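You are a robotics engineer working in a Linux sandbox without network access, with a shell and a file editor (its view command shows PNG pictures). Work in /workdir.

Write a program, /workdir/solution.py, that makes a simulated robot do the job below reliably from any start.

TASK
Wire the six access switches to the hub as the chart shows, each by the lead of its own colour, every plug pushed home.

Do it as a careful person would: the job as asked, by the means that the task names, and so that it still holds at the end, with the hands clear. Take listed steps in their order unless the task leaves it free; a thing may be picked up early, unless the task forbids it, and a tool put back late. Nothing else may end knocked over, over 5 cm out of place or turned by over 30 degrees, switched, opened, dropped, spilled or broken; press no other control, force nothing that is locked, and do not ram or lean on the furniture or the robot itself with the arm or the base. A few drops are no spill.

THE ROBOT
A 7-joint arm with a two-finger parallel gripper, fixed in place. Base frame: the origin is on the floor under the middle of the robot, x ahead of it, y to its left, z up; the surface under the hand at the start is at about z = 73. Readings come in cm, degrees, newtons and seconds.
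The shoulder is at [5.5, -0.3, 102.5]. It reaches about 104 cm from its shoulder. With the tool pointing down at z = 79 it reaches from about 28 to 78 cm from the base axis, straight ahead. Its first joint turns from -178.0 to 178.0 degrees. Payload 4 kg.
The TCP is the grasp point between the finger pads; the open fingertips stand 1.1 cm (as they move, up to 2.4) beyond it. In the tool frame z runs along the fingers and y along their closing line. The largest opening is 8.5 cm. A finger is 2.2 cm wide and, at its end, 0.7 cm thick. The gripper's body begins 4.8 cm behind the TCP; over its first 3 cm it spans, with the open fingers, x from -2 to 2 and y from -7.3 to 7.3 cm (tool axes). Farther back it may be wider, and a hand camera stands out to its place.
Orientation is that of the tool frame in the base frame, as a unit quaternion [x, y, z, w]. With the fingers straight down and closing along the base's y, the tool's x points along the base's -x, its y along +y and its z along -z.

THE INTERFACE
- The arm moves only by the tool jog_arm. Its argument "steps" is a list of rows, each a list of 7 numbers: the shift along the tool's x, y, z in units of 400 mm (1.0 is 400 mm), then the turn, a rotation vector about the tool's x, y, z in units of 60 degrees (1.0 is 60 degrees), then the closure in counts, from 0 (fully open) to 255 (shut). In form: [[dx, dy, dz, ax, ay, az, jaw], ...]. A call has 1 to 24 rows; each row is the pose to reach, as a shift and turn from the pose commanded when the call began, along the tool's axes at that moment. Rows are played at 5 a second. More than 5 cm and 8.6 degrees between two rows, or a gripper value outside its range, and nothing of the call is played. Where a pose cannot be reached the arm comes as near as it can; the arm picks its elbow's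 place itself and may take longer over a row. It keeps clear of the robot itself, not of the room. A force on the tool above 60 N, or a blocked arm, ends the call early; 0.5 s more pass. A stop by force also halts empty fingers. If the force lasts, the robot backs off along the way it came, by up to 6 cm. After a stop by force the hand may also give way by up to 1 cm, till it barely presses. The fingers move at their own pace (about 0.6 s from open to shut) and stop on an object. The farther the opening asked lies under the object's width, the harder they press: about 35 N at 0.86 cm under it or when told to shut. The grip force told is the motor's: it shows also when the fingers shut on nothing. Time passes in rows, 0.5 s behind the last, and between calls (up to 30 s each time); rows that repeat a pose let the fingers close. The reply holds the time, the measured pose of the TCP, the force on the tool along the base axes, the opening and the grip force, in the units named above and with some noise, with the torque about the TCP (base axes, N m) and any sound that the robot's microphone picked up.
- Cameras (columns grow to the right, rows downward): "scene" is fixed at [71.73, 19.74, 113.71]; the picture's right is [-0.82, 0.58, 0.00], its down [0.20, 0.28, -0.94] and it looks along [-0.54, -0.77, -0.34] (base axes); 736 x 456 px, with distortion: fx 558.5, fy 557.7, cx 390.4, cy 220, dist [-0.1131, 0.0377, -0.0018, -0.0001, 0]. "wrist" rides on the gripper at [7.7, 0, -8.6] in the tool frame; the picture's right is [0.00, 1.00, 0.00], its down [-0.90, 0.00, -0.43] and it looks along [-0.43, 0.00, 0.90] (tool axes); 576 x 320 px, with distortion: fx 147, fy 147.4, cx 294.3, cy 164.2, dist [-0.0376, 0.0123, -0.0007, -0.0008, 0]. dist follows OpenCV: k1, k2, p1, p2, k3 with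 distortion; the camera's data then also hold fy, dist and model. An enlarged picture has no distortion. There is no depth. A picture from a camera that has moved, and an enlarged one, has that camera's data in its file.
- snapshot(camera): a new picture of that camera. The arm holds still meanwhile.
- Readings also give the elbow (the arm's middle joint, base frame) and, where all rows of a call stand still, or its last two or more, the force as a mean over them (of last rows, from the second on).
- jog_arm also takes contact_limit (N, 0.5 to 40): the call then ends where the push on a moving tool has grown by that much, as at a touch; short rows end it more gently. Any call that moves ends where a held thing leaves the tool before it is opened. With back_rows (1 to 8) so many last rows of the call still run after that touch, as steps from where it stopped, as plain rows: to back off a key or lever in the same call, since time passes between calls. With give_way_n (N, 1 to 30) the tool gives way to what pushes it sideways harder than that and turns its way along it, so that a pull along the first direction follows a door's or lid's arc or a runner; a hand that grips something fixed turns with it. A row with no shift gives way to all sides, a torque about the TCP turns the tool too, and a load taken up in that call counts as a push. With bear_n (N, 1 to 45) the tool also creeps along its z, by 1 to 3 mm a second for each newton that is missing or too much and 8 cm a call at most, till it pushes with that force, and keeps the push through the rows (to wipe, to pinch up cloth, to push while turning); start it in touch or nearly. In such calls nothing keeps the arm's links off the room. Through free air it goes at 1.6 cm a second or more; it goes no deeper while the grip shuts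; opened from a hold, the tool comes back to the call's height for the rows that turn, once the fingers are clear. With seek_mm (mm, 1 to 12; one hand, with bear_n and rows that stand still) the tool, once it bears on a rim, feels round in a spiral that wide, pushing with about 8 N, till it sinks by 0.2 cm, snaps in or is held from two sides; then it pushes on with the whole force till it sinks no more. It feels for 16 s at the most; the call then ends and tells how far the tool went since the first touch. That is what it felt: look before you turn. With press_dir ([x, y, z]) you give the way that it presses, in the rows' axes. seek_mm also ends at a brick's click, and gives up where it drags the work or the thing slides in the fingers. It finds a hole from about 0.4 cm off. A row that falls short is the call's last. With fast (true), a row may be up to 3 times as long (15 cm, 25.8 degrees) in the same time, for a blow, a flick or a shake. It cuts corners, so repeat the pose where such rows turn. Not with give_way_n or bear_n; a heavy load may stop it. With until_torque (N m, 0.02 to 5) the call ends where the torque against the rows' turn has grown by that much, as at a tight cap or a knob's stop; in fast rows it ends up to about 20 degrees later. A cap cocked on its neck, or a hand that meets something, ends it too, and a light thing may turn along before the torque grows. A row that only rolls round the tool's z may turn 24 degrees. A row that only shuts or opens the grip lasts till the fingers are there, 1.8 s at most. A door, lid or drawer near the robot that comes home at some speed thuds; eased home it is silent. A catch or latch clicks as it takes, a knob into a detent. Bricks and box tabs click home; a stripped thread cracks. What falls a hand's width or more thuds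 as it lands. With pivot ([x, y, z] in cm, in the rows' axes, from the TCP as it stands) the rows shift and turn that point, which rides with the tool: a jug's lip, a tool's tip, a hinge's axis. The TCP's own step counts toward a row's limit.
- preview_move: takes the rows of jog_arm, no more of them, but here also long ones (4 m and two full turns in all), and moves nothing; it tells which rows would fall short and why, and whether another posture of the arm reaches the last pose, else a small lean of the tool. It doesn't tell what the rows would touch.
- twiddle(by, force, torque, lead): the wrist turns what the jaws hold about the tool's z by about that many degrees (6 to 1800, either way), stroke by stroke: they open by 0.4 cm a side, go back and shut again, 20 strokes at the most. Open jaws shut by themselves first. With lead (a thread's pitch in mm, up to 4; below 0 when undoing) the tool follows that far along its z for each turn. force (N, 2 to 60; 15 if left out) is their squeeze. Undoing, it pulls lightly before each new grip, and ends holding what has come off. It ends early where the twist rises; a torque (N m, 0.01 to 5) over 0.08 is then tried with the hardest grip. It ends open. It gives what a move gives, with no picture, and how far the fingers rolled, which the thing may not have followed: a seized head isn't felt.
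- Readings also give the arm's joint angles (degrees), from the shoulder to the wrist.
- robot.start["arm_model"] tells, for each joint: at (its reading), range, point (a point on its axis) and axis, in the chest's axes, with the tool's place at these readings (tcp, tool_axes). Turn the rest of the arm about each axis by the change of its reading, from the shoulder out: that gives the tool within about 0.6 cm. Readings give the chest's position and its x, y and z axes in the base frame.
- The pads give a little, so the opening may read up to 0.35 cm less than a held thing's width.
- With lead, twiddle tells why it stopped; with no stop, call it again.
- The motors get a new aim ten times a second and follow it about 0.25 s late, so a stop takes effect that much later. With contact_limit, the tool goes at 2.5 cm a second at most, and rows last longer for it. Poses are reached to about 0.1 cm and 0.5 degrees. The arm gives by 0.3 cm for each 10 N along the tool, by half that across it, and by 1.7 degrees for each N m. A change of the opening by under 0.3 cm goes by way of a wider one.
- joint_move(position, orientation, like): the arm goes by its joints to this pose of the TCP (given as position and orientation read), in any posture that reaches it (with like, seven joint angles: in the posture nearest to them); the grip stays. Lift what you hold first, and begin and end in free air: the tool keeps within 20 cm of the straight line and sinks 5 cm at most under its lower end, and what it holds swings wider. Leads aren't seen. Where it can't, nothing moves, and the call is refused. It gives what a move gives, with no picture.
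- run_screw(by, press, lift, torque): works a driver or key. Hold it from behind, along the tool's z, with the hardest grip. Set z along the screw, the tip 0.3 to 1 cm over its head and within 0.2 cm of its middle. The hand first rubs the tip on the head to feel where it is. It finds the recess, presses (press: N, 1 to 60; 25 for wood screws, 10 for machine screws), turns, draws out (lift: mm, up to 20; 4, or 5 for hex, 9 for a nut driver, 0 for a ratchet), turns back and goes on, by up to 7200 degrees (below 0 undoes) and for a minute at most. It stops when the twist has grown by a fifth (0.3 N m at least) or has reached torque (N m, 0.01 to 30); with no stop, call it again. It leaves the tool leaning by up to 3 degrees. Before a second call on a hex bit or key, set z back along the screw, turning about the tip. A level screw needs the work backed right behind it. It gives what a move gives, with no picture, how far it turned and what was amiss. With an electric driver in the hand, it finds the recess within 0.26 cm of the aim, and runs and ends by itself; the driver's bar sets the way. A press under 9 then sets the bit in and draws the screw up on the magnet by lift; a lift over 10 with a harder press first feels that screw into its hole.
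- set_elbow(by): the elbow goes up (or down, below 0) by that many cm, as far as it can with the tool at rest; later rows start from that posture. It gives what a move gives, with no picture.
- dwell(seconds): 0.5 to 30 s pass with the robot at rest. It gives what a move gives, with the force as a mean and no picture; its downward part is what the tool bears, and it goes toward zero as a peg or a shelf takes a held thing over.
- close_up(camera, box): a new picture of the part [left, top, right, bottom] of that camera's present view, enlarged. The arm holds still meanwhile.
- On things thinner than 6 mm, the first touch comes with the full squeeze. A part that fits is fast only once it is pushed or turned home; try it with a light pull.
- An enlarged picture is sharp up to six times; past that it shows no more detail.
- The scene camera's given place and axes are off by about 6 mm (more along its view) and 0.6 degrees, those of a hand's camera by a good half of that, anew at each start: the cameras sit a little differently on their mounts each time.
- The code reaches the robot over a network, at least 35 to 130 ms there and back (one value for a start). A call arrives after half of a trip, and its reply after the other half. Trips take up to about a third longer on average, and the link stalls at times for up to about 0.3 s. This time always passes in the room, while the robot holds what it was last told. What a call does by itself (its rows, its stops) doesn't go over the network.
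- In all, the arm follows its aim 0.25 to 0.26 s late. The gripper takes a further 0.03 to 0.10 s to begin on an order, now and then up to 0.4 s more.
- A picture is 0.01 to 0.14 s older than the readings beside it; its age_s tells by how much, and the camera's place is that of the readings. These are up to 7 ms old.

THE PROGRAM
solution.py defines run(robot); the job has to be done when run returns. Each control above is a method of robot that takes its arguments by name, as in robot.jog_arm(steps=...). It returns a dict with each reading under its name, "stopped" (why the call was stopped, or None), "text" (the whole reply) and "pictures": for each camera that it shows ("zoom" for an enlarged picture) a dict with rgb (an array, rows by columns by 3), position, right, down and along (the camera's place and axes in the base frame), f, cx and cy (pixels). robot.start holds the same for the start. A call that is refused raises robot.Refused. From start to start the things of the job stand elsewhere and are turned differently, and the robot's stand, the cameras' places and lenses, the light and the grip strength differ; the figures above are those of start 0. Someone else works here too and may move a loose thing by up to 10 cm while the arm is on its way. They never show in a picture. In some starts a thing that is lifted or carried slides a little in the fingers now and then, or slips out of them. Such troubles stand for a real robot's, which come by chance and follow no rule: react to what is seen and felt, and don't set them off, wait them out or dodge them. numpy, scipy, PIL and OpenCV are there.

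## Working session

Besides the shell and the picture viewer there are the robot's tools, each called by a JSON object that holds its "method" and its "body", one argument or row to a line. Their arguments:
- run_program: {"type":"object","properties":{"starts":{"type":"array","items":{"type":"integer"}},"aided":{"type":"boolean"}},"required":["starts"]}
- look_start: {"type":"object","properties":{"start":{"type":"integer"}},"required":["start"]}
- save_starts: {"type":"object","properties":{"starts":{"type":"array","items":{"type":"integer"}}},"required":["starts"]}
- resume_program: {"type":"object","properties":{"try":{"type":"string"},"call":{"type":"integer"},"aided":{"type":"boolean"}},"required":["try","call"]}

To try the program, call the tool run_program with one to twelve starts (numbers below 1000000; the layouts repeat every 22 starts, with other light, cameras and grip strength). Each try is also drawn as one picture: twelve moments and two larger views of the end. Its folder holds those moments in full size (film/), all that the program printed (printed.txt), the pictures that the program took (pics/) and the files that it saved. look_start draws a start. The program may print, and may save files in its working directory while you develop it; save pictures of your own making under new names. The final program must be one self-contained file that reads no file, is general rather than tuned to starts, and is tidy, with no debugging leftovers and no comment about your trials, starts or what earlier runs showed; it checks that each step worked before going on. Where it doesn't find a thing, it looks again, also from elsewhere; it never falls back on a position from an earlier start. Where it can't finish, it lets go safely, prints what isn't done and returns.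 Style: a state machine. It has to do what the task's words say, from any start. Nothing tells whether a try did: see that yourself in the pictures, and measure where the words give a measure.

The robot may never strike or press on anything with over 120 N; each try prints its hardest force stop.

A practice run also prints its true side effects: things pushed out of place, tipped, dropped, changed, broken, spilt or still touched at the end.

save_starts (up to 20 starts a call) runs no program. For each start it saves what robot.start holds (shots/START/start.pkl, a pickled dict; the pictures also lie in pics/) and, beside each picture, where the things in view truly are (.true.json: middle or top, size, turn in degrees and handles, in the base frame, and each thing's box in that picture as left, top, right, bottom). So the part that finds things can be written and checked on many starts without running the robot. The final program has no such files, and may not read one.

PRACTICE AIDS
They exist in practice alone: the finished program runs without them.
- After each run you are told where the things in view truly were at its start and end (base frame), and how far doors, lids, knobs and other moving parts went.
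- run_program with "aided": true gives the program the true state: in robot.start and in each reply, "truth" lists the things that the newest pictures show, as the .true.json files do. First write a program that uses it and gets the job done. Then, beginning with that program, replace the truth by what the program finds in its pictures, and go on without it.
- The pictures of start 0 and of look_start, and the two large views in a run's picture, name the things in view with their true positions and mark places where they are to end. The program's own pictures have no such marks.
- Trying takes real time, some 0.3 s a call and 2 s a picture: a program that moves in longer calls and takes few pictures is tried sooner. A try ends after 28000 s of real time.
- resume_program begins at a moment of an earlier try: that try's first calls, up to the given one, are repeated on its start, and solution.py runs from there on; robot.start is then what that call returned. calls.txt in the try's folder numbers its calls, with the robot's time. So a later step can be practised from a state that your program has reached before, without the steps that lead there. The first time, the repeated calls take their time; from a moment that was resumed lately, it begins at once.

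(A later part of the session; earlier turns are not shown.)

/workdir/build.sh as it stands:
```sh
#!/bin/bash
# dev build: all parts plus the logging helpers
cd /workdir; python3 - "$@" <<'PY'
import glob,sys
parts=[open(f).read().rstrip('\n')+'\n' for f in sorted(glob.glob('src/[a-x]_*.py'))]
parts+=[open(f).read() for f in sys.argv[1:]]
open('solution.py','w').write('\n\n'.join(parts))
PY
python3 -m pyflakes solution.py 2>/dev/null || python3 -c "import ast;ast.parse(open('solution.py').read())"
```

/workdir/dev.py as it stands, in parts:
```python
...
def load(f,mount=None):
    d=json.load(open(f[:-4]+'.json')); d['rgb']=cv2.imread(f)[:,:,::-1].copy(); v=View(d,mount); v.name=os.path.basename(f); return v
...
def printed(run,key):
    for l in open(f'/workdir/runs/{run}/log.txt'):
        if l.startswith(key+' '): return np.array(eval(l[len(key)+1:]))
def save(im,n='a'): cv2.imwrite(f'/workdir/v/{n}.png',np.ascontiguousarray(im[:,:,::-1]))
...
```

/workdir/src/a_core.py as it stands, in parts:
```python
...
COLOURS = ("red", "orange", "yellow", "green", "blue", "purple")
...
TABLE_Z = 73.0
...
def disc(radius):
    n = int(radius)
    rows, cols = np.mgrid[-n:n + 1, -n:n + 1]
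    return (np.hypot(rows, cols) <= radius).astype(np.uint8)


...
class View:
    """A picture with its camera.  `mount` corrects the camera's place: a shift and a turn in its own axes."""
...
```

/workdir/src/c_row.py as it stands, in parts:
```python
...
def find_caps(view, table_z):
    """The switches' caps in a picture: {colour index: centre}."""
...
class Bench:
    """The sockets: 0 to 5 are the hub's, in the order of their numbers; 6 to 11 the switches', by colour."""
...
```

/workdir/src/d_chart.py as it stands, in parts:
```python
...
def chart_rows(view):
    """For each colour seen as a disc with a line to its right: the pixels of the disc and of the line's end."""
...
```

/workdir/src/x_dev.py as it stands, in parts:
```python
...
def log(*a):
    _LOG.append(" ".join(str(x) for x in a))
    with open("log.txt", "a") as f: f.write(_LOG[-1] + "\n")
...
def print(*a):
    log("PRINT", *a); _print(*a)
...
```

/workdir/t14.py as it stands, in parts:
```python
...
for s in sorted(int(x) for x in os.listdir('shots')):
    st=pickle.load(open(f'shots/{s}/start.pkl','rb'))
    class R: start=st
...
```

View /workdir/v/a.png

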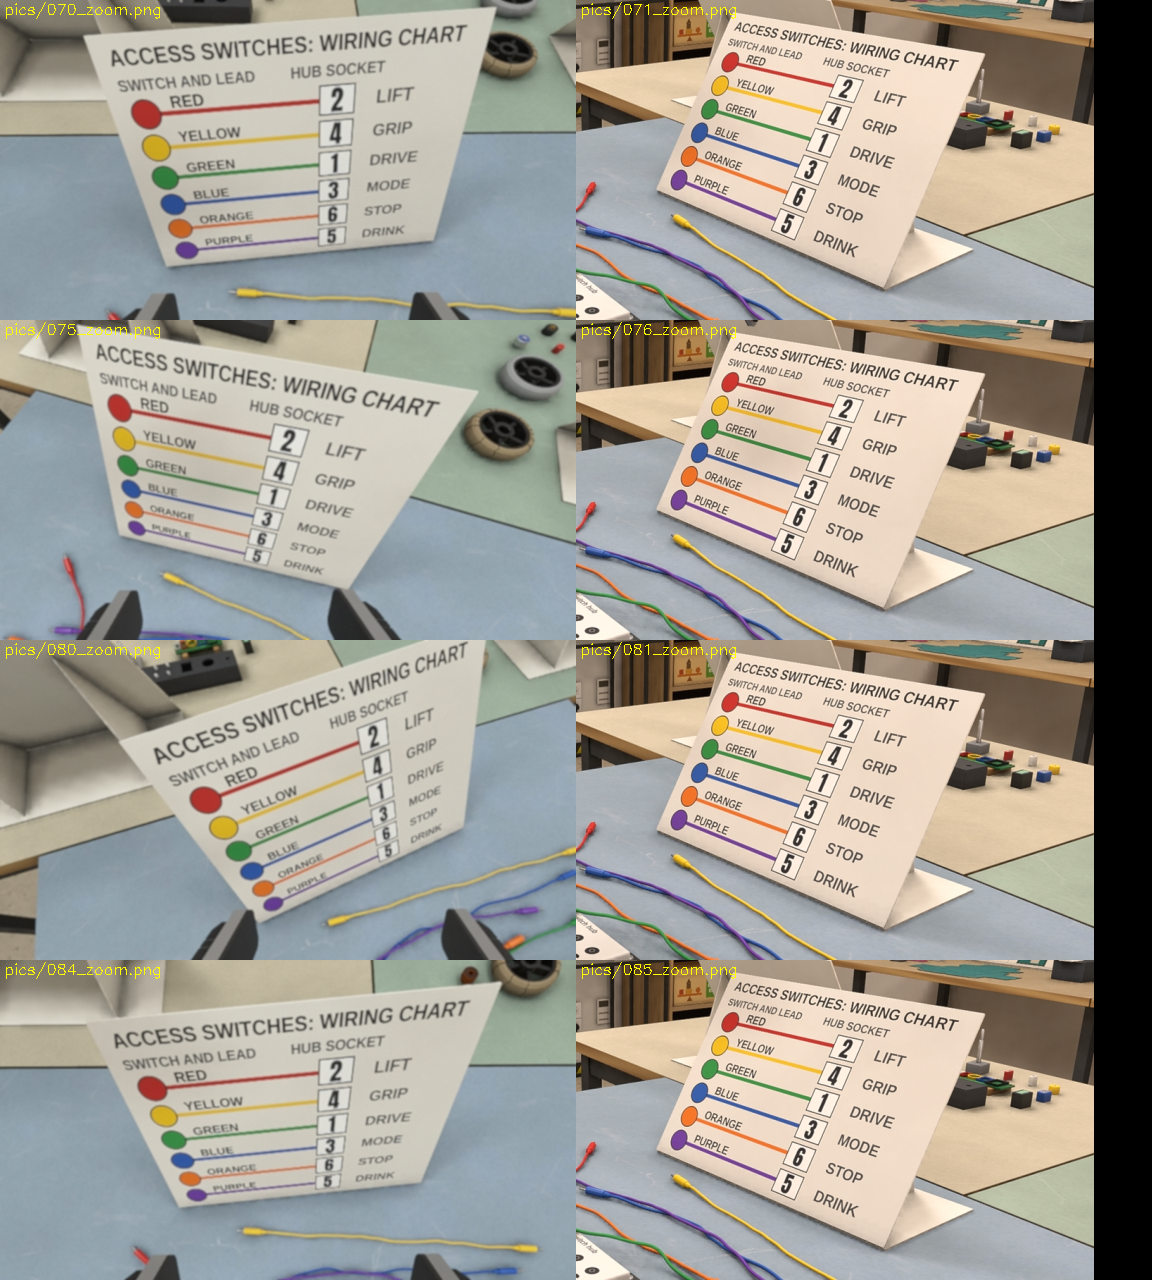

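```bash
cd /workdir && cat > lc.sh <<'E'
#!/bin/bash
# lc.sh RUN [width]: compact log, one line a survey
grep -E "^(survey|chosen|PRINT|TRAVEL|lay|berth|push|pinched|shallow|released|inspect|seat|unplug|SNAG|EXC|REFUSED|home|calib)" /workdir/runs/$1/log.txt | awk '/^survey/{printf "\n%s: ", $2; next} {printf "%s | ", $0}' | sed -E 's/berth lean/BL/g; s/cost ([0-9.]*) \[[^]]*\]//g; s/\[[ 0-9.e-]*\] \[[ 0-9.e-]*\] //g; s/array//g; s/stopped in row/row/g; s/the force on the tool changed by as much as was asked; the commanded pose now lies on the row.s line, as far along as the tool got/LIMIT/g; s/released \[[^]]*\] None/rel/g; s/heard: //g; s/(\.[0-9]{2})[0-9]{4,}/\1/g; s/chosen //g; s/ +/ /g' | cut -c1-${2:-300}; echo
E
chmod +x lc.sh; ./lc.sh 017_start27 420; ./lc.sh 017_start33 420; grep unloaded runs/017_start*/log.txt
```

```text
calib 57 0.01 0.03 [6, 6, 6, 6, 6, 6, 3, 4, 3, 4, 4, 3] | 
1: PINCH green [0.3 8.2 2.7] to None cost 2.97 tilt 25 | pinched 0.2 | lay (([ 0.8, 10. , 2.8]), 0) over 13.9 | 
2: PICK blue [27.4 18.4 2.4] to 10 cost 0.07 tilt 50 | BL 10 tilt 39 | push -0.06 snap | rel gap -0.03 | 
3: seat 10 1.08 | unplugged 1.08 [-0.7 0.6 -0.4] | lay (([28. , 14.1, 2.9]), 0) over -2.0 | 
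4: PICK purple [29.7 24.3 2.4] to 11 cost 0.07 tilt 50 | BL 40 tilt 34 | push 0.25 | push -0.14 snap | rel gap -0.03 | 
5: PICK purple [ 0.1 18.9 2.4] to 4 cost 0.88 tilt 50 | BL 0 tilt 34 | push -0.07 snap | rel gap 0.04 | 
6: seat 4 1.09 | unplugged 1.09 [ 0.2 -0.4 0.1] | lay (([ 7.4, 20.7, 3. ]), 140) over -2.1 | 
7: PICK purple [ 7.2 20.8 2.4] to 4 cost 0.07 tilt 50 | BL 0 tilt 36 | push -0.04 snap | rel gap 0.02 | 
8: PICK yellow [-28.7 27.1 2.4] to 8 cost 0.67 tilt 50 | BL 0 tilt 40 | push 0.12 snap | push -0.01 snap | rel gap -0.03 | 
9: home [4, 8, 11] | PRINT Not done: no plug in hub socket 1, hub socket 2, hub socket 3, hub socket 4, hub socket 6, the red switch, the orange switch, the green switch, the blue switch. | 

calib 56 0.01 0.03 [6, 6, 6, 6, 6, 5, 3, 4, 3, 4, 4, 3] | 
1: PICK red [-29.1 6.9 2.4] to 6 cost 0.08 tilt 50 | BL -60 tilt 40 | push -0.04 snap | rel gap -0.03 | 
2: seat 6 1.1 | unplugged 1.1 [0.1 0. 0.4] | lay (([-37. , 14. , 2.8]), -180) over -2.1 | 
3: PICK red [-37.4 13.7 2.4] to 6 cost 0.07 tilt 50 | BL -60 tilt 40 | push -0.05 snap | rel gap -0.01 | 
4: PINCH red [-1.6 6.3 2.6] to None cost 0.66 tilt 25 | pinched 0.29 | lay (([-24.8, 21.2, 2.8]), 80) over 1.5 | 
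5: PICK red [-24.6 24. 2.2] to 1 cost 0.21 tilt 57 | BL 30 tilt 30 | push 0.01 snap | rel gap 0.02 | 
6: seat 1 1.06 | unplugged 1.06 [-0.4 0.4 -0.2] | lay (([-1.8, 15.4, 2.9]), 20) over -2.2 | 
7: PICK red [-2.3 15.1 2.1] to 1 cost 2.61 tilt 63 | BL 20 tilt 25 | push 0.04 snap | push 0.03 snap | rel gap 2.77e-17 | 
8: PICK orange [17.1 11.5 2.4] to 7 cost 0.07 tilt 50 | BL 70 tilt 39 | push -0.06 snap | rel gap -0.01 | 
9: home [1, 6, 7] | PRINT Not done: no plug in hub socket 1, hub socket 3, hub socket 4, hub socket 5, hub socket 6, the yellow switch, the green switch, the blue switch, the purple switch. | 

runs/017_start27/log.txt:unloaded [-0.8  0.   9.6]
runs/017_start27/log.txt:unloaded [-3.8  4.  14.9]
runs/017_start27/log.txt:unloaded [-0.6  0.4  5.3]
runs/017_start27/log.txt:unloaded [0.4 1.  7.8]
runs/017_start27/log.txt:unloaded [-0.5 -0.5 14. ]
runs/017_start33/log.txt:unloaded [-2.7  0.9  9.7]
runs/017_start33/log.txt:unloaded [-1.1  0.3  9.5]
runs/017_start33/log.txt:unloaded [2.  0.1 9.3]
runs/017_start33/log.txt:unloaded [ 0.4  2.6 14.7]
runs/017_start33/log.txt:unloaded [-0.6  5.1 10.3]
```

{"method": "save_starts", "body": {
  "starts": [37,100,101,102,103,104,105,106,107,108,109,110,111,112,113,114,115,116,117,118]
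}}

```text
shots/37: start.pkl, pics/000_scene.true.json, pics/000_wrist.true.json
shots/100: start.pkl, pics/000_scene.true.json, pics/000_wrist.true.json
shots/101: start.pkl, pics/000_scene.true.json, pics/000_wrist.true.json
shots/102: start.pkl, pics/000_scene.true.json, pics/000_wrist.true.json
shots/103: start.pkl, pics/000_scene.true.json, pics/000_wrist.true.json
shots/104: start.pkl, pics/000_scene.true.json, pics/000_wrist.true.json
shots/105: start.pkl, pics/000_scene.true.json, pics/000_wrist.true.json
shots/106: start.pkl, pics/000_scene.true.json, pics/000_wrist.true.json
shots/107: start.pkl, pics/000_scene.true.json, pics/000_wrist.true.json
shots/108: start.pkl, pics/000_scene.true.json, pics/000_wrist.true.json
shots/109: start.pkl, pics/000_scene.true.json, pics/000_wrist.true.json
shots/110: start.pkl, pics/000_scene.true.json, pics/000_wrist.true.json
shots/111: start.pkl, pics/000_scene.true.json, pics/000_wrist.true.json
shots/112: start.pkl, pics/000_scene.true.json, pics/000_wrist.true.json
shots/113: start.pkl, pics/000_scene.true.json, pics/000_wrist.true.json
shots/114: start.pkl, pics/000_scene.true.json, pics/000_wrist.true.json
shots/115: start.pkl, pics/000_scene.true.json, pics/000_wrist.true.json
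shots/116: start.pkl, pics/000_scene.true.json, pics/000_wrist.true.json
shots/117: start.pkl, pics/000_scene.true.json, pics/000_wrist.true.json
shots/118: start.pkl, pics/000_scene.true.json, pics/000_wrist.true.json
```

{"method": "save_starts", "body": {
  "starts": [119,120,121,122,123,124,125,126,127,128,129,130,131,132,133,134,135,136,137,138]
}}

```text
shots/119: start.pkl, pics/000_scene.true.json, pics/000_wrist.true.json
shots/120: start.pkl, pics/000_scene.true.json, pics/000_wrist.true.json
shots/121: start.pkl, pics/000_scene.true.json, pics/000_wrist.true.json
shots/122: start.pkl, pics/000_scene.true.json, pics/000_wrist.true.json
shots/123: start.pkl, pics/000_scene.true.json, pics/000_wrist.true.json
shots/124: start.pkl, pics/000_scene.true.json, pics/000_wrist.true.json
shots/125: start.pkl, pics/000_scene.true.json, pics/000_wrist.true.json
shots/126: start.pkl, pics/000_scene.true.json, pics/000_wrist.true.json
shots/127: start.pkl, pics/000_scene.true.json, pics/000_wrist.true.json
shots/128: start.pkl, pics/000_scene.true.json, pics/000_wrist.true.json
shots/129: start.pkl, pics/000_scene.true.json, pics/000_wrist.true.json
shots/130: start.pkl, pics/000_scene.true.json, pics/000_wrist.true.json
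shots/131: start.pkl, pics/000_scene.true.json, pics/000_wrist.true.json
shots/132: start.pkl, pics/000_scene.true.json, pics/000_wrist.true.json
shots/133: start.pkl, pics/000_scene.true.json, pics/000_wrist.true.json
shots/134: start.pkl, pics/000_scene.true.json, pics/000_wrist.true.json
shots/135: start.pkl, pics/000_scene.true.json, pics/000_wrist.true.json
shots/136: start.pkl, pics/000_scene.true.json, pics/000_wrist.true.json
shots/137: start.pkl, pics/000_scene.true.json, pics/000_wrist.true.json
shots/138: start.pkl, pics/000_scene.true.json, pics/000_wrist.true.json
```

{"method": "save_starts", "body": {
  "starts": [139,140,141,142,143,144,145,146,147,148,149,150,151,152,153,154,155,156,157,158]
}}

```text
shots/139: start.pkl, pics/000_scene.true.json, pics/000_wrist.true.json
shots/140: start.pkl, pics/000_scene.true.json, pics/000_wrist.true.json
shots/141: start.pkl, pics/000_scene.true.json, pics/000_wrist.true.json
shots/142: start.pkl, pics/000_scene.true.json, pics/000_wrist.true.json
shots/143: start.pkl, pics/000_scene.true.json, pics/000_wrist.true.json
shots/144: start.pkl, pics/000_scene.true.json, pics/000_wrist.true.json
shots/145: start.pkl, pics/000_scene.true.json, pics/000_wrist.true.json
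shots/146: start.pkl, pics/000_scene.true.json, pics/000_wrist.true.json
shots/147: start.pkl, pics/000_scene.true.json, pics/000_wrist.true.json
shots/148: start.pkl, pics/000_scene.true.json, pics/000_wrist.true.json
shots/149: start.pkl, pics/000_scene.true.json, pics/000_wrist.true.json
shots/150: start.pkl, pics/000_scene.true.json, pics/000_wrist.true.json
shots/151: start.pkl, pics/000_scene.true.json, pics/000_wrist.true.json
shots/152: start.pkl, pics/000_scene.true.json, pics/000_wrist.true.json
shots/153: start.pkl, pics/000_scene.true.json, pics/000_wrist.true.json
shots/154: start.pkl, pics/000_scene.true.json, pics/000_wrist.true.json
shots/155: start.pkl, pics/000_scene.true.json, pics/000_wrist.true.json
shots/156: start.pkl, pics/000_scene.true.json, pics/000_wrist.true.json
shots/157: start.pkl, pics/000_scene.true.json, pics/000_wrist.true.json
shots/158: start.pkl, pics/000_scene.true.json, pics/000_wrist.true.json
```

{"method": "save_starts", "body": {
  "starts": [159,160,161,162,163,164,165,166,167,168,169,170,171,172,173,174,175,176,177,178]
}}

```text
shots/159: start.pkl, pics/000_scene.true.json, pics/000_wrist.true.json
shots/160: start.pkl, pics/000_scene.true.json, pics/000_wrist.true.json
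shots/161: start.pkl, pics/000_scene.true.json, pics/000_wrist.true.json
shots/162: start.pkl, pics/000_scene.true.json, pics/000_wrist.true.json
shots/163: start.pkl, pics/000_scene.true.json, pics/000_wrist.true.json
shots/164: start.pkl, pics/000_scene.true.json, pics/000_wrist.true.json
shots/165: start.pkl, pics/000_scene.true.json, pics/000_wrist.true.json
shots/166: start.pkl, pics/000_scene.true.json, pics/000_wrist.true.json
shots/167: start.pkl, pics/000_scene.true.json, pics/000_wrist.true.json
shots/168: start.pkl, pics/000_scene.true.json, pics/000_wrist.true.json
shots/169: start.pkl, pics/000_scene.true.json, pics/000_wrist.true.json
shots/170: start.pkl, pics/000_scene.true.json, pics/000_wrist.true.json
shots/171: start.pkl, pics/000_scene.true.json, pics/000_wrist.true.json
shots/172: start.pkl, pics/000_scene.true.json, pics/000_wrist.true.json
shots/173: start.pkl, pics/000_scene.true.json, pics/000_wrist.true.json
shots/174: start.pkl, pics/000_scene.true.json, pics/000_wrist.true.json
shots/175: start.pkl, pics/000_scene.true.json, pics/000_wrist.true.json
shots/176: start.pkl, pics/000_scene.true.json, pics/000_wrist.true.json
shots/177: start.pkl, pics/000_scene.true.json, pics/000_wrist.true.json
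shots/178: start.pkl, pics/000_scene.true.json, pics/000_wrist.true.json
```

```bash
cd /workdir && python3 -c "
import json;d=json.load(open('shots/37/pics/000_wrist.true.json'));print([ (t.get('name'),t.get('middle') or t.get('top')) for t in (d if isinstance(d,list) else d.get('things',d))])" | cut -c1-1500
cat > t20.py <<'E'
from dev import *
S=sorted(int(os.path.basename(d)) for d in glob.glob('shots/*'))
ims=[]
for s in [s for s in S if s%22 in (15,12)]:
    st=pickle.load(open(f'shots/{s}/start.pkl','rb')); im=st['pictures']['wrist']['rgb'].copy(); cv2.putText(im,str(s),(4,16),0,.6,(255,255,0),2); ims.append(im)
while len(ims)%3: ims.append(ims[0]*0)
save(np.vstack([np.hstack(ims[i:i+3]) for i in range(0,len(ims),3)]))
E
python3 t20.py
```

```text
[('red lead', None), ('red plug', None), ('red plug', None), ('yellow lead', None), ('yellow plug', None), ('yellow plug', None), ('green lead', None), ('green plug', None), ('green plug', None), ('blue lead', None), ('blue plug', None), ('blue plug', None), ('orange lead', None), ('orange plug', None), ('orange plug', None), ('purple lead', None)]
```

View /workdir/v/a.png

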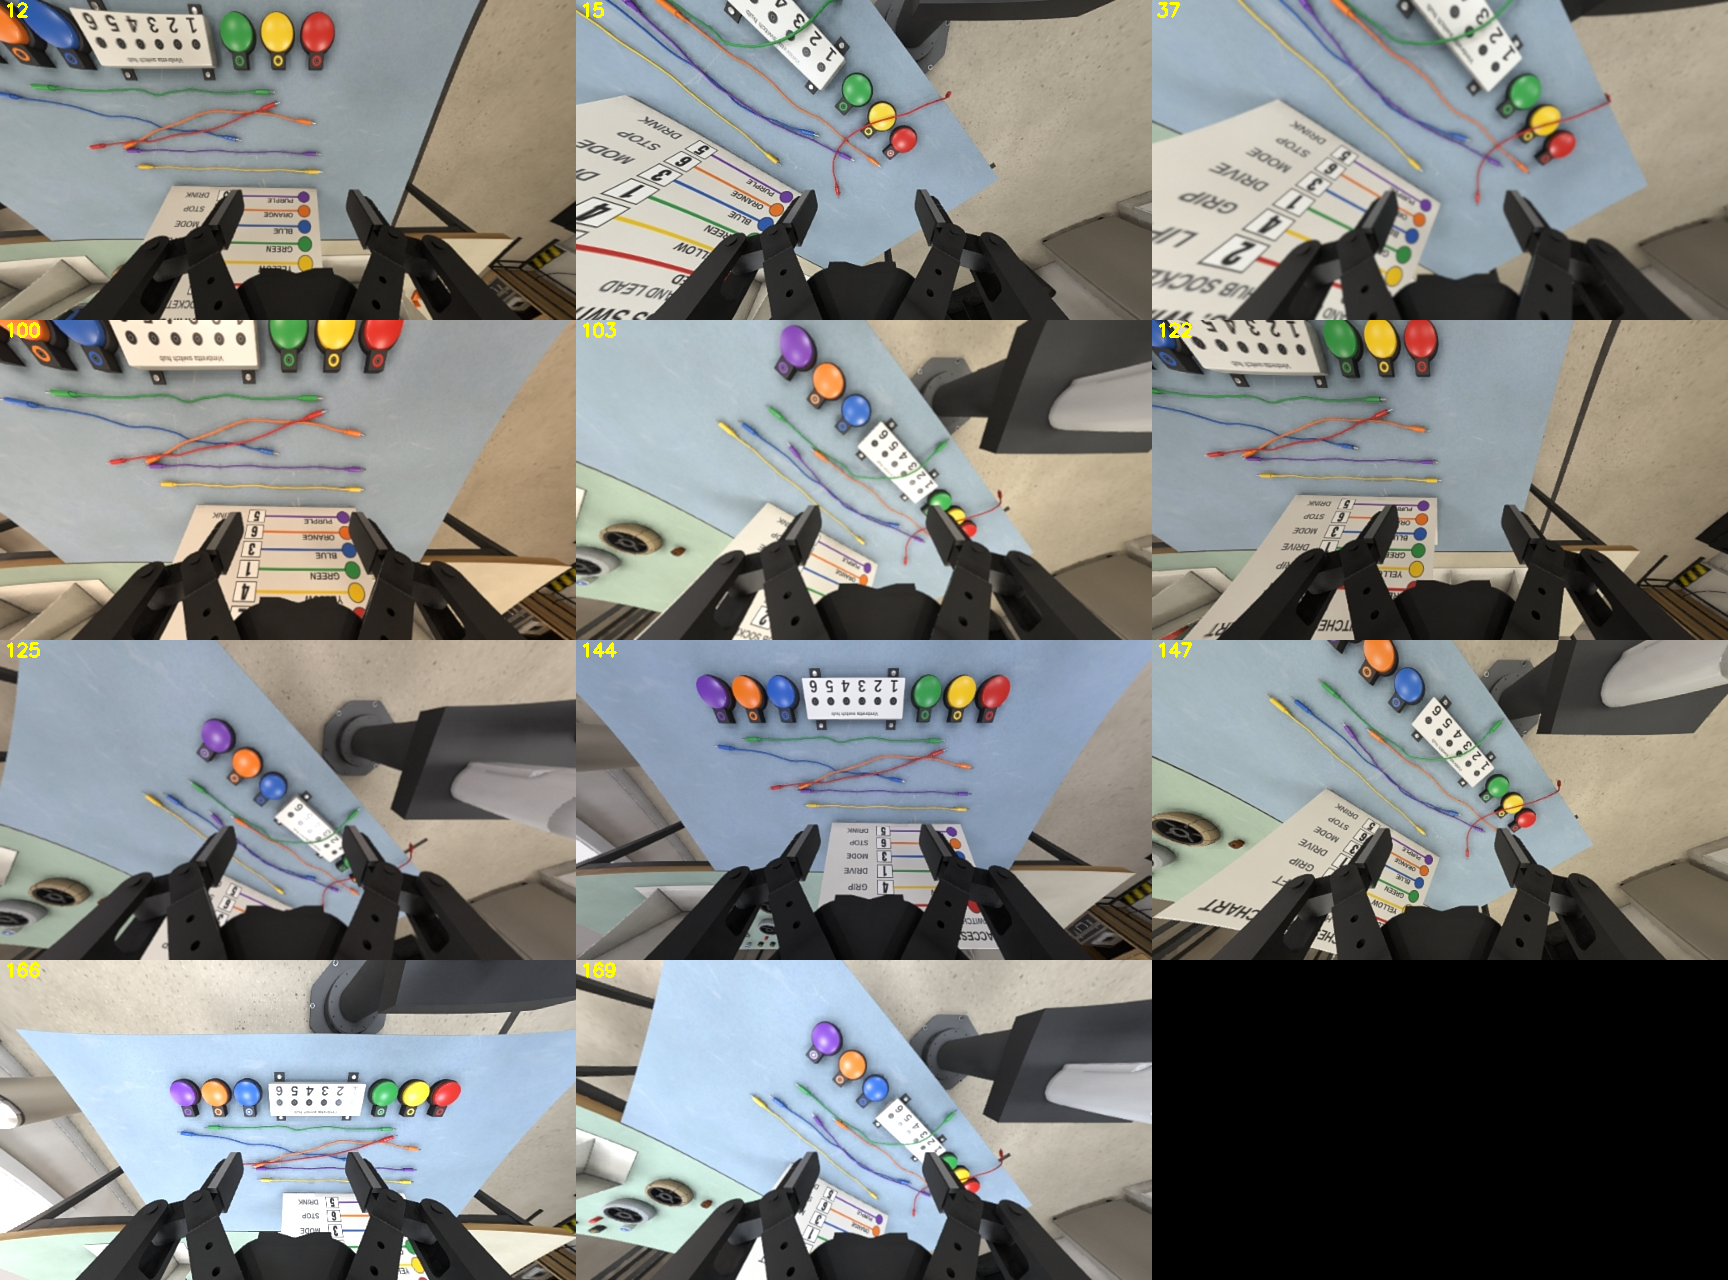

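```bash
cd /workdir && python3 -c "
import json;d=json.load(open('shots/37/pics/000_wrist.true.json'));print(str(d)[:400])"
cat > t21.py <<'E'
from dev import *
S=sorted(int(os.path.basename(d)) for d in glob.glob('shots/*'))
rows=[]
for s in S:
    st=pickle.load(open(f'shots/{s}/start.pkl','rb')); v=View(st['pictures']['wrist']); sc=View(st['pictures']['scene'])
    caps=find_caps(sc,TABLE_Z); cw=find_caps(v,TABLE_Z)
    hsv=cv2.cvtColor(v.rgb.astype(np.float32)/255,cv2.COLOR_RGB2HSV)
    m=(hsv[...,0]>170)&(hsv[...,0]<250)&(hsv[...,1]>0.04)&(hsv[...,2]>0.3); m=cv2.erode(m.astype(np.uint8),disc(4))>0
    t=np.median(hsv[m],0); s99=np.percentile(hsv[m][:,1],90)
    g=v.rgb.astype(np.float32).mean(2); noise=1.48*np.median(np.abs((g-cv2.GaussianBlur(g,(0,0),1.5))[m]))
    # blur: top gradient over local range
    gs=g; gx=np.hypot(cv2.Sobel(gs,cv2.CV_32F,1,0)/8,cv2.Sobel(gs,cv2.CV_32F,0,1)/8); rng=cv2.dilate(gs,disc(4))-cv2.erode(gs,disc(4))
    e=(gx==cv2.dilate(gx,disc(1)))&(rng>70); e[:170]=0; sharp=np.percentile((gx/np.maximum(rng,1))[e],75)
    rows.append((s,*t,s99,noise,sharp,len(caps),len(cw)))
R=np.array(rows); np.save('camstats.npy',R)
names='hue sat val sat90 noise sharp scenecaps wristcaps'.split()
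for k,n in enumerate(names):
    o=R[:,k+1].argsort(); print(n,np.percentile(R[:,k+1],[0,5,25,50,75,95,100]).round(2),'low',R[o[:6],0].astype(int),'high',R[o[::-1][:6],0].astype(int))
for s in (0,1,2,5,6,7,10,11,13,15,21,37): print(R[R[:,0]==s][0].round(2))
E
python3 t21.py
```

```text
{'time_s': 0.0, 'things': [{'name': 'red lead', 'centre': [38.7, -20.3, 74.3], 'corners': [[30.9, -3.4, 70.8], [30.9, -3.4, 70.8], [48.1, -31.4, 73.4], [53.4, -31.1, 73.5]], 'top_z': 75.8, 'box': [324, 96, 459, 191]}, {'name': 'red plug', 'centre': [55.7, -31.0, 73.5], 'size': [1.1, 1.1, 5.1], 'yaw': -86.0, 'tilt': 90, 'foot_top_z': [72.8, 74.3], 'box': [324, 190, 328, 206]}, {'name': 'red plug', 
hue [184.62 196.41 203.22 206.95 210.   213.98 220.24] low [110  23  12 106 103 147] high [100 173 136 163 144 152]
sat [0.05 0.1  0.14 0.17 0.21 0.24 0.57] low [143  23 110  12 102 139] high [100 136 173 132 153 140]
val [0.58 0.63 0.69 0.75 0.79 0.92 0.96] low [106 160 128 113  23 127] high [169 166   6 131 165 175]
sat90 [0.06 0.12 0.15 0.18 0.22 0.26 0.63] low [143  23 110  12 102 139] high [100 136 173 132 140 153]
noise [0.8  0.86 0.96 1.06 1.18 1.37 3.31] low [160 127 149 102  37 168] high [136 175 105 132 123   3]
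sharp [0.32 0.34 0.38 0.42 0.44 0.46 0.46] low [136 159 149 153 168  37] high [117   3 138 166 132   1]
scenecaps [3. 4. 5. 6. 6. 6. 6.] low [ 16 128  22   2 100 132] high [178 177 176 175 174 173]
wristcaps [0.   2.25 3.   4.   6.   6.   6.  ] low [100  20 159 134 142 146] high [170 174 171 172 160 158]
[  0.   201.     0.12   0.64   0.14   0.91   0.41   6.     3.  ]
[  1.   199.29   0.15   0.71   0.16   1.24   0.46   6.     3.  ]
[  2.   198.95   0.11   0.75   0.12   1.1    0.44   4.     3.  ]
[  5.   213.85   0.21   0.75   0.23   1.02   0.43   6.     6.  ]
[  6.   206.04   0.23   0.95   0.24   1.06   0.37   6.     5.  ]
[  7.   212.43   0.22   0.67   0.23   1.     0.43   6.     6.  ]
[ 10.   210.     0.2    0.79   0.2    1.16   0.44   5.     3.  ]
[ 11.   207.91   0.21   0.82   0.22   0.93   0.35   6.     6.  ]
[ 13.   205.12   0.23   0.78   0.24   1.17   0.41   6.     4.  ]
[ 15.   206.25   0.18   0.73   0.19   1.34   0.45   6.     3.  ]
[ 21.   210.     0.14   0.7    0.14   1.18   0.44   6.     6.  ]
[ 37.   204.83   0.16   0.71   0.17   0.85   0.34   6.     3.  ]
```

```bash
cd /workdir && cat > t22.py <<'E'
from dev import *
r='017_start37'; mount=printed(r,'mount'); b=Bench(printed(r,'sockets'))
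ims=[]
pal=np.array([[255,0,0],[255,128,0],[255,255,0],[0,200,0],[0,0,255],[160,0,255],[0,0,0]],np.uint8)
for n in (70,75,84,71):
    v=load(f'runs/{r}/pics/{n:03d}_zoom.png',mount if n!=71 else None); rows=chart_rows(v); print(n,round(v.focal[0]),{COLOURS[c]:np.round(p,0).tolist() for c,p in rows.items()})
    ims.append(cv2.resize(pal[v.labels],(576,320),interpolation=cv2.INTER_NEAREST))
save(np.vstack([np.hstack(ims[:2]),np.hstack(ims[2:])]))
E
python3 t22.py
```

```text
70 315 {'red': [[146.0, 114.0], [318.0, 101.0]], 'orange': [[180.0, 228.0], [316.0, 216.0]], 'yellow': [[156.0, 148.0], [318.0, 134.0]]}
75 258 {'red': [[119.0, 88.0], [269.0, 117.0]], 'yellow': [[124.0, 119.0], [263.0, 147.0]]}
84 317 {'red': [[152.0, 128.0], [317.0, 113.0]], 'yellow': [[164.0, 156.0], [316.0, 141.0]]}
71 1178 {'red': [[219.0, 88.0], [365.0, 121.0]], 'orange': [[161.0, 221.0], [300.0, 272.0]], 'yellow': [[205.0, 121.0], [349.0, 158.0]], 'green': [[190.0, 155.0], [332.0, 196.0]], 'blue': [[175.0, 188.0], [315.0, 234.0]], 'purple': [[146.0, 255.0], [283.0, 310.0]]}
```

View /workdir/v/a.png

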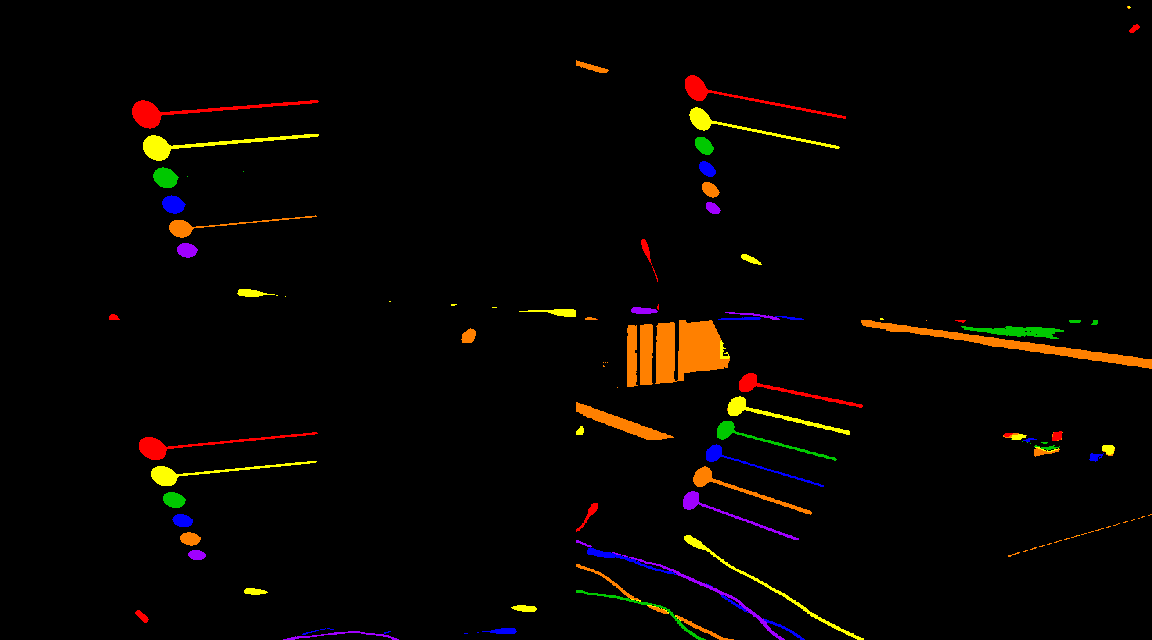

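```bash
cd /workdir && ./build.sh && wc -l src/*.py solution.py && cat src/a_core.py
```

```text
   200 src/a_core.py
   228 src/b_arm.py
   169 src/c_row.py
    82 src/d_chart.py
   321 src/e_leads.py
   312 src/f_room.py
   642 src/g_job.py
    20 src/x_dev.py
  1988 solution.py
  3962 total
"""Wires six access switches to their hub as the chart shows.

A state machine: find the row of switches, measure the sockets (which also calibrates the hand
camera), read the chart, then, plug by plug: survey the leads, pick a plug up with the hand leaning,
stand it upright over its socket, push it home and check it.  Units are cm, degrees and newtons.
"""
from collections import Counter
from dataclasses import dataclass
from enum import Enum, auto
from itertools import product

import cv2
import numpy as np
from scipy.ndimage import binary_fill_holes, map_coordinates
from scipy.optimize import least_squares, linear_sum_assignment
from scipy.sparse.csgraph import dijkstra
from scipy.spatial import cKDTree
from scipy.spatial.transform import Rotation

LEFT, UP = np.eye(3)[1:]
COLOURS = ("red", "orange", "yellow", "green", "blue", "purple")
HUES = ((-22, 13), (13, 38), (38, 78), (95, 172), (207, 243), (250, 312))

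# Sizes of the things.
TABLE_Z = 73.0
HUB_HEIGHT, HUB_PITCH, HUB_DISC = 2.6, 3.4, 0.76
CAP_HEIGHT, CAP_RADIUS, CAP_TO_SOCKET = 2.3, 3.0, 4.3
BLOCK_HEIGHT, RING_OUTER, RING_INNER = 2.0, 0.85, 0.5
BARREL_RADIUS, BARREL_LENGTH, RELIEF_LENGTH, PIN_LENGTH = 0.55, 2.8, 0.9, 1.4
CABLE_RADIUS, CABLE_LENGTH = 0.2, 42.0
HUB_BOX = ((-10.7, -4.1, 0.0), (10.7, 3.3, HUB_HEIGHT))
HUB_FEET = ((7.0, -6.3, 0.0), (9.5, 5.5, 0.5))
BLOCK_BOX = ((-1.4, -3.0, -BLOCK_HEIGHT), (1.4, 1.4, 0.0))
CHART_WIDTH, CHART_HEIGHT, CHART_LEAN, CHART_FOOT = 43.0, 29.7, 30.0, 0.9
CHART_TOP_ROW, CHART_PITCH, CHART_DISC_X, CHART_LINE_END_X, CHART_BOX_X = 22.0, 3.865, -17.1, 2.45, 4.55

# Sizes of the robot.
UPPER_ARM, FOREARM, HAND_LENGTH = 42.1, 31.4, 31.0
JOINT_LIMITS = np.array([172.0, 122.0, 172.0, 142.0, 172.0, 115.0, 172.0])
JOINT_MARGINS = np.array([40.0, 25.0, 60.0, 14.0, 50.0, 20.0, 50.0])
ELBOW_SWINGS = np.arange(-60.0, 61.0, 10.0)
FINGER_CORNER = np.array([-1.1, 0.0, 2.4])
GIVE_PER_NEWTON = 0.018
RELEASE_WIDTH = 1.8
SEATED_GAP = 0.13

# The angles at which a plug may lie between the fingers, each with its cost in the plans.
HOLDS = {40: 0.0, 46: 0.4, 33: 0.3, 27: 0.7}

# The numerals 1 to 6 as the chart prints them, row by row, 2 mm to a mark.
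NUMERALS = (
    "........ ...###.. ..####.. ..####.. ...###.. ...###.. ...###.. "
    "...###.. ...###.. ...###.. ...###.. ...###.. ...###.. ........",
    "........ .#####.. .######. .##..##. .##..##. .##.###. ....###. "
    "...###.. ...##... ..###... .###.... .######. .######. ........",
    "........ ..####.. .######. .##..##. .....##. ....###. ...####. "
    "....###. .....##. .##..##. .##..##. .######. .######. ........",
    "........ ...####. ..#####. ..#####. ..#####. ..#####. .##.###. "
    ".##.###. .##.###. #######. ######## ....###. ....###. ........",
    "........ .######. .######. .##..... .#####.. .######. .######. "
    ".....##. .....##. .##..##. .##..##. .######. .######. ........",
    "........ ..####.. .######. .##..##. .##..... .##..... .######. "
    ".######. .##..##. .##..##. .##..##. .######. ..####.. ........",
)


# ---------------------------------------------------------------- geometry

def unit(v):
    v = np.asarray(v, float)
    return v / np.linalg.norm(v, axis=-1, keepdims=True)


def wrap(angle):
    return (angle + 180.0) % 360.0 - 180.0


def heading(v):
    return float(np.degrees(np.arctan2(v[1], v[0])))


def level(yaw):
    return np.array([np.cos(np.radians(yaw)), np.sin(np.radians(yaw)), 0.0])


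def turn(axis, angle):
    """The matrix of a turn about a unit axis, or one for each of several angles."""
    cross = np.cross(np.eye(3), axis)
    angle = np.radians(angle)[..., None, None]
    return np.eye(3) + np.sin(angle) * cross + (1 - np.cos(angle)) * cross @ cross


def angle_between(a, b):
    return float(np.degrees(np.arccos(np.clip(unit(a) @ unit(b), -1, 1))))


def tool_axes(yaw, tilt):
    """The camera's side of the hand faces `yaw`; the fingers lean that way by `tilt`."""
    x = level(yaw)
    return np.column_stack([x, np.cross(-UP, x), -UP]) @ turn(LEFT, tilt)


def disc(radius):
    n = int(radius)
    rows, cols = np.mgrid[-n:n + 1, -n:n + 1]
    return (np.hypot(rows, cols) <= radius).astype(np.uint8)


class Sheet:
    """A rectangle of a plane, sampled as a picture: columns run along `across`, rows along `along`."""

    def __init__(self, origin, across, along, span_across, span_along, step):
        self.across, self.along, self.step = np.asarray(across), np.asarray(along), step
        self.corner = origin + span_across[0] * self.across + span_along[0] * self.along
        self.shape = (int(round((span_along[1] - span_along[0]) / step)) + 1,
                      int(round((span_across[1] - span_across[0]) / step)) + 1)

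    @classmethod
    def around(cls, centre, half, step):
        return cls(np.asarray(centre, float), level(0), level(90), (-half, half), (-half, half), step)

    def point(self, col, row):
        return self.corner + self.step * (np.multiply.outer(col, self.across) + np.multiply.outer(row, self.along))

    def grid(self):
        rows, cols = np.indices(self.shape)
        return self.point(cols, rows)


# ---------------------------------------------------------------- pictures

def colour_labels(rgb):
    """For each pixel the index of its lead colour, or -1."""
    hue, sat, value = cv2.split(cv2.cvtColor(rgb.astype(np.float32) / 255, cv2.COLOR_RGB2HSV))
    hue = (hue + 30) % 360 - 30
    labels = np.full(hue.shape, -1, np.int8)
    for index, (low, high) in enumerate(HUES):
        floor = {"blue": 0.47, "green": 0.36, "purple": 0.36}.get(COLOURS[index], 0.44)
        labels[(hue >= low) & (hue < high) & (sat > floor) & (sat * value > 0.09)] = index
    return labels


class View:
    """A picture with its camera.  `mount` corrects the camera's place: a shift and a turn in its own axes."""

    def __init__(self, picture, mount=None):
        self.rgb = picture["rgb"]
        self.told_place = np.array(picture["position"], float)
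        self.told_axes = np.array([picture["right"], picture["down"], picture["along"]], float)
        self.focal = np.array([picture["f"], picture.get("fy", picture["f"])], float)
        self.centre = np.array([picture["cx"], picture["cy"]], float)
        self.dist = np.array(picture.get("dist", np.zeros(5)), float)
        self.size = np.array(self.rgb.shape[1::-1])
        self._labels = None
        self.correct(np.zeros(6) if mount is None else mount)

    def correct(self, mount):
        self.place = self.told_place + mount[:3] @ self.told_axes
        self.axes = Rotation.from_rotvec(mount[3:]).as_matrix() @ self.told_axes

    @property
    def labels(self):
        if self._labels is None:
            self._labels = colour_labels(cv2.GaussianBlur(self.rgb, (0, 0), 0.6))
        return self._labels

    def project(self, points):
        q = (np.asarray(points) - self.place) @ self.axes.T
        xy = np.clip(q[..., :2] / np.maximum(q[..., 2:], 1e-3), -4, 4)
        if self.dist.any():
            k1, k2, p1, p2, k3 = self.dist
            x, y = xy[..., 0], xy[..., 1]
            r2 = x * x + y * y
            gain = 1 + r2 * (k1 + r2 * (k2 + r2 * k3))
            xy = np.stack([x * gain + 2 * p1 * x * y + p2 * (r2 + 2 * x * x),
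                           y * gain + p1 * (r2 + 2 * y * y) + 2 * p2 * x * y], -1)
        return xy * self.focal + self.centre

    def sees(self, points, margin=0):
        pixels = self.project(points)
        return ((pixels >= margin) & (pixels <= self.size - 1 - margin)).all(-1)

    def scale(self, point):
        """Pixels for each cm at that point."""
        return self.focal[0] / ((point - self.place) @ self.axes[2])

    def rays(self, pixels):
        """Directions through pixels of a picture without distortion."""
        return np.column_stack([(pixels - self.centre) / self.focal, np.ones(len(pixels))]) @ self.axes

    def lookup(self, image, points, outside):
        """The values of an image of this view's size at these points."""
        pixels = np.rint(self.project(points)).astype(int)
        inside = ((pixels >= 0) & (pixels < self.size)).all(-1)
        pixels[~inside] = 0
        return np.where(inside, image[pixels[..., 1], pixels[..., 0]], outside)

    def sample(self, points, image=None):
        pixels = self.project(points).astype(np.float32)
        return cv2.remap(self.rgb if image is None else image, pixels[..., 0], pixels[..., 1], cv2.INTER_LINEAR)
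```

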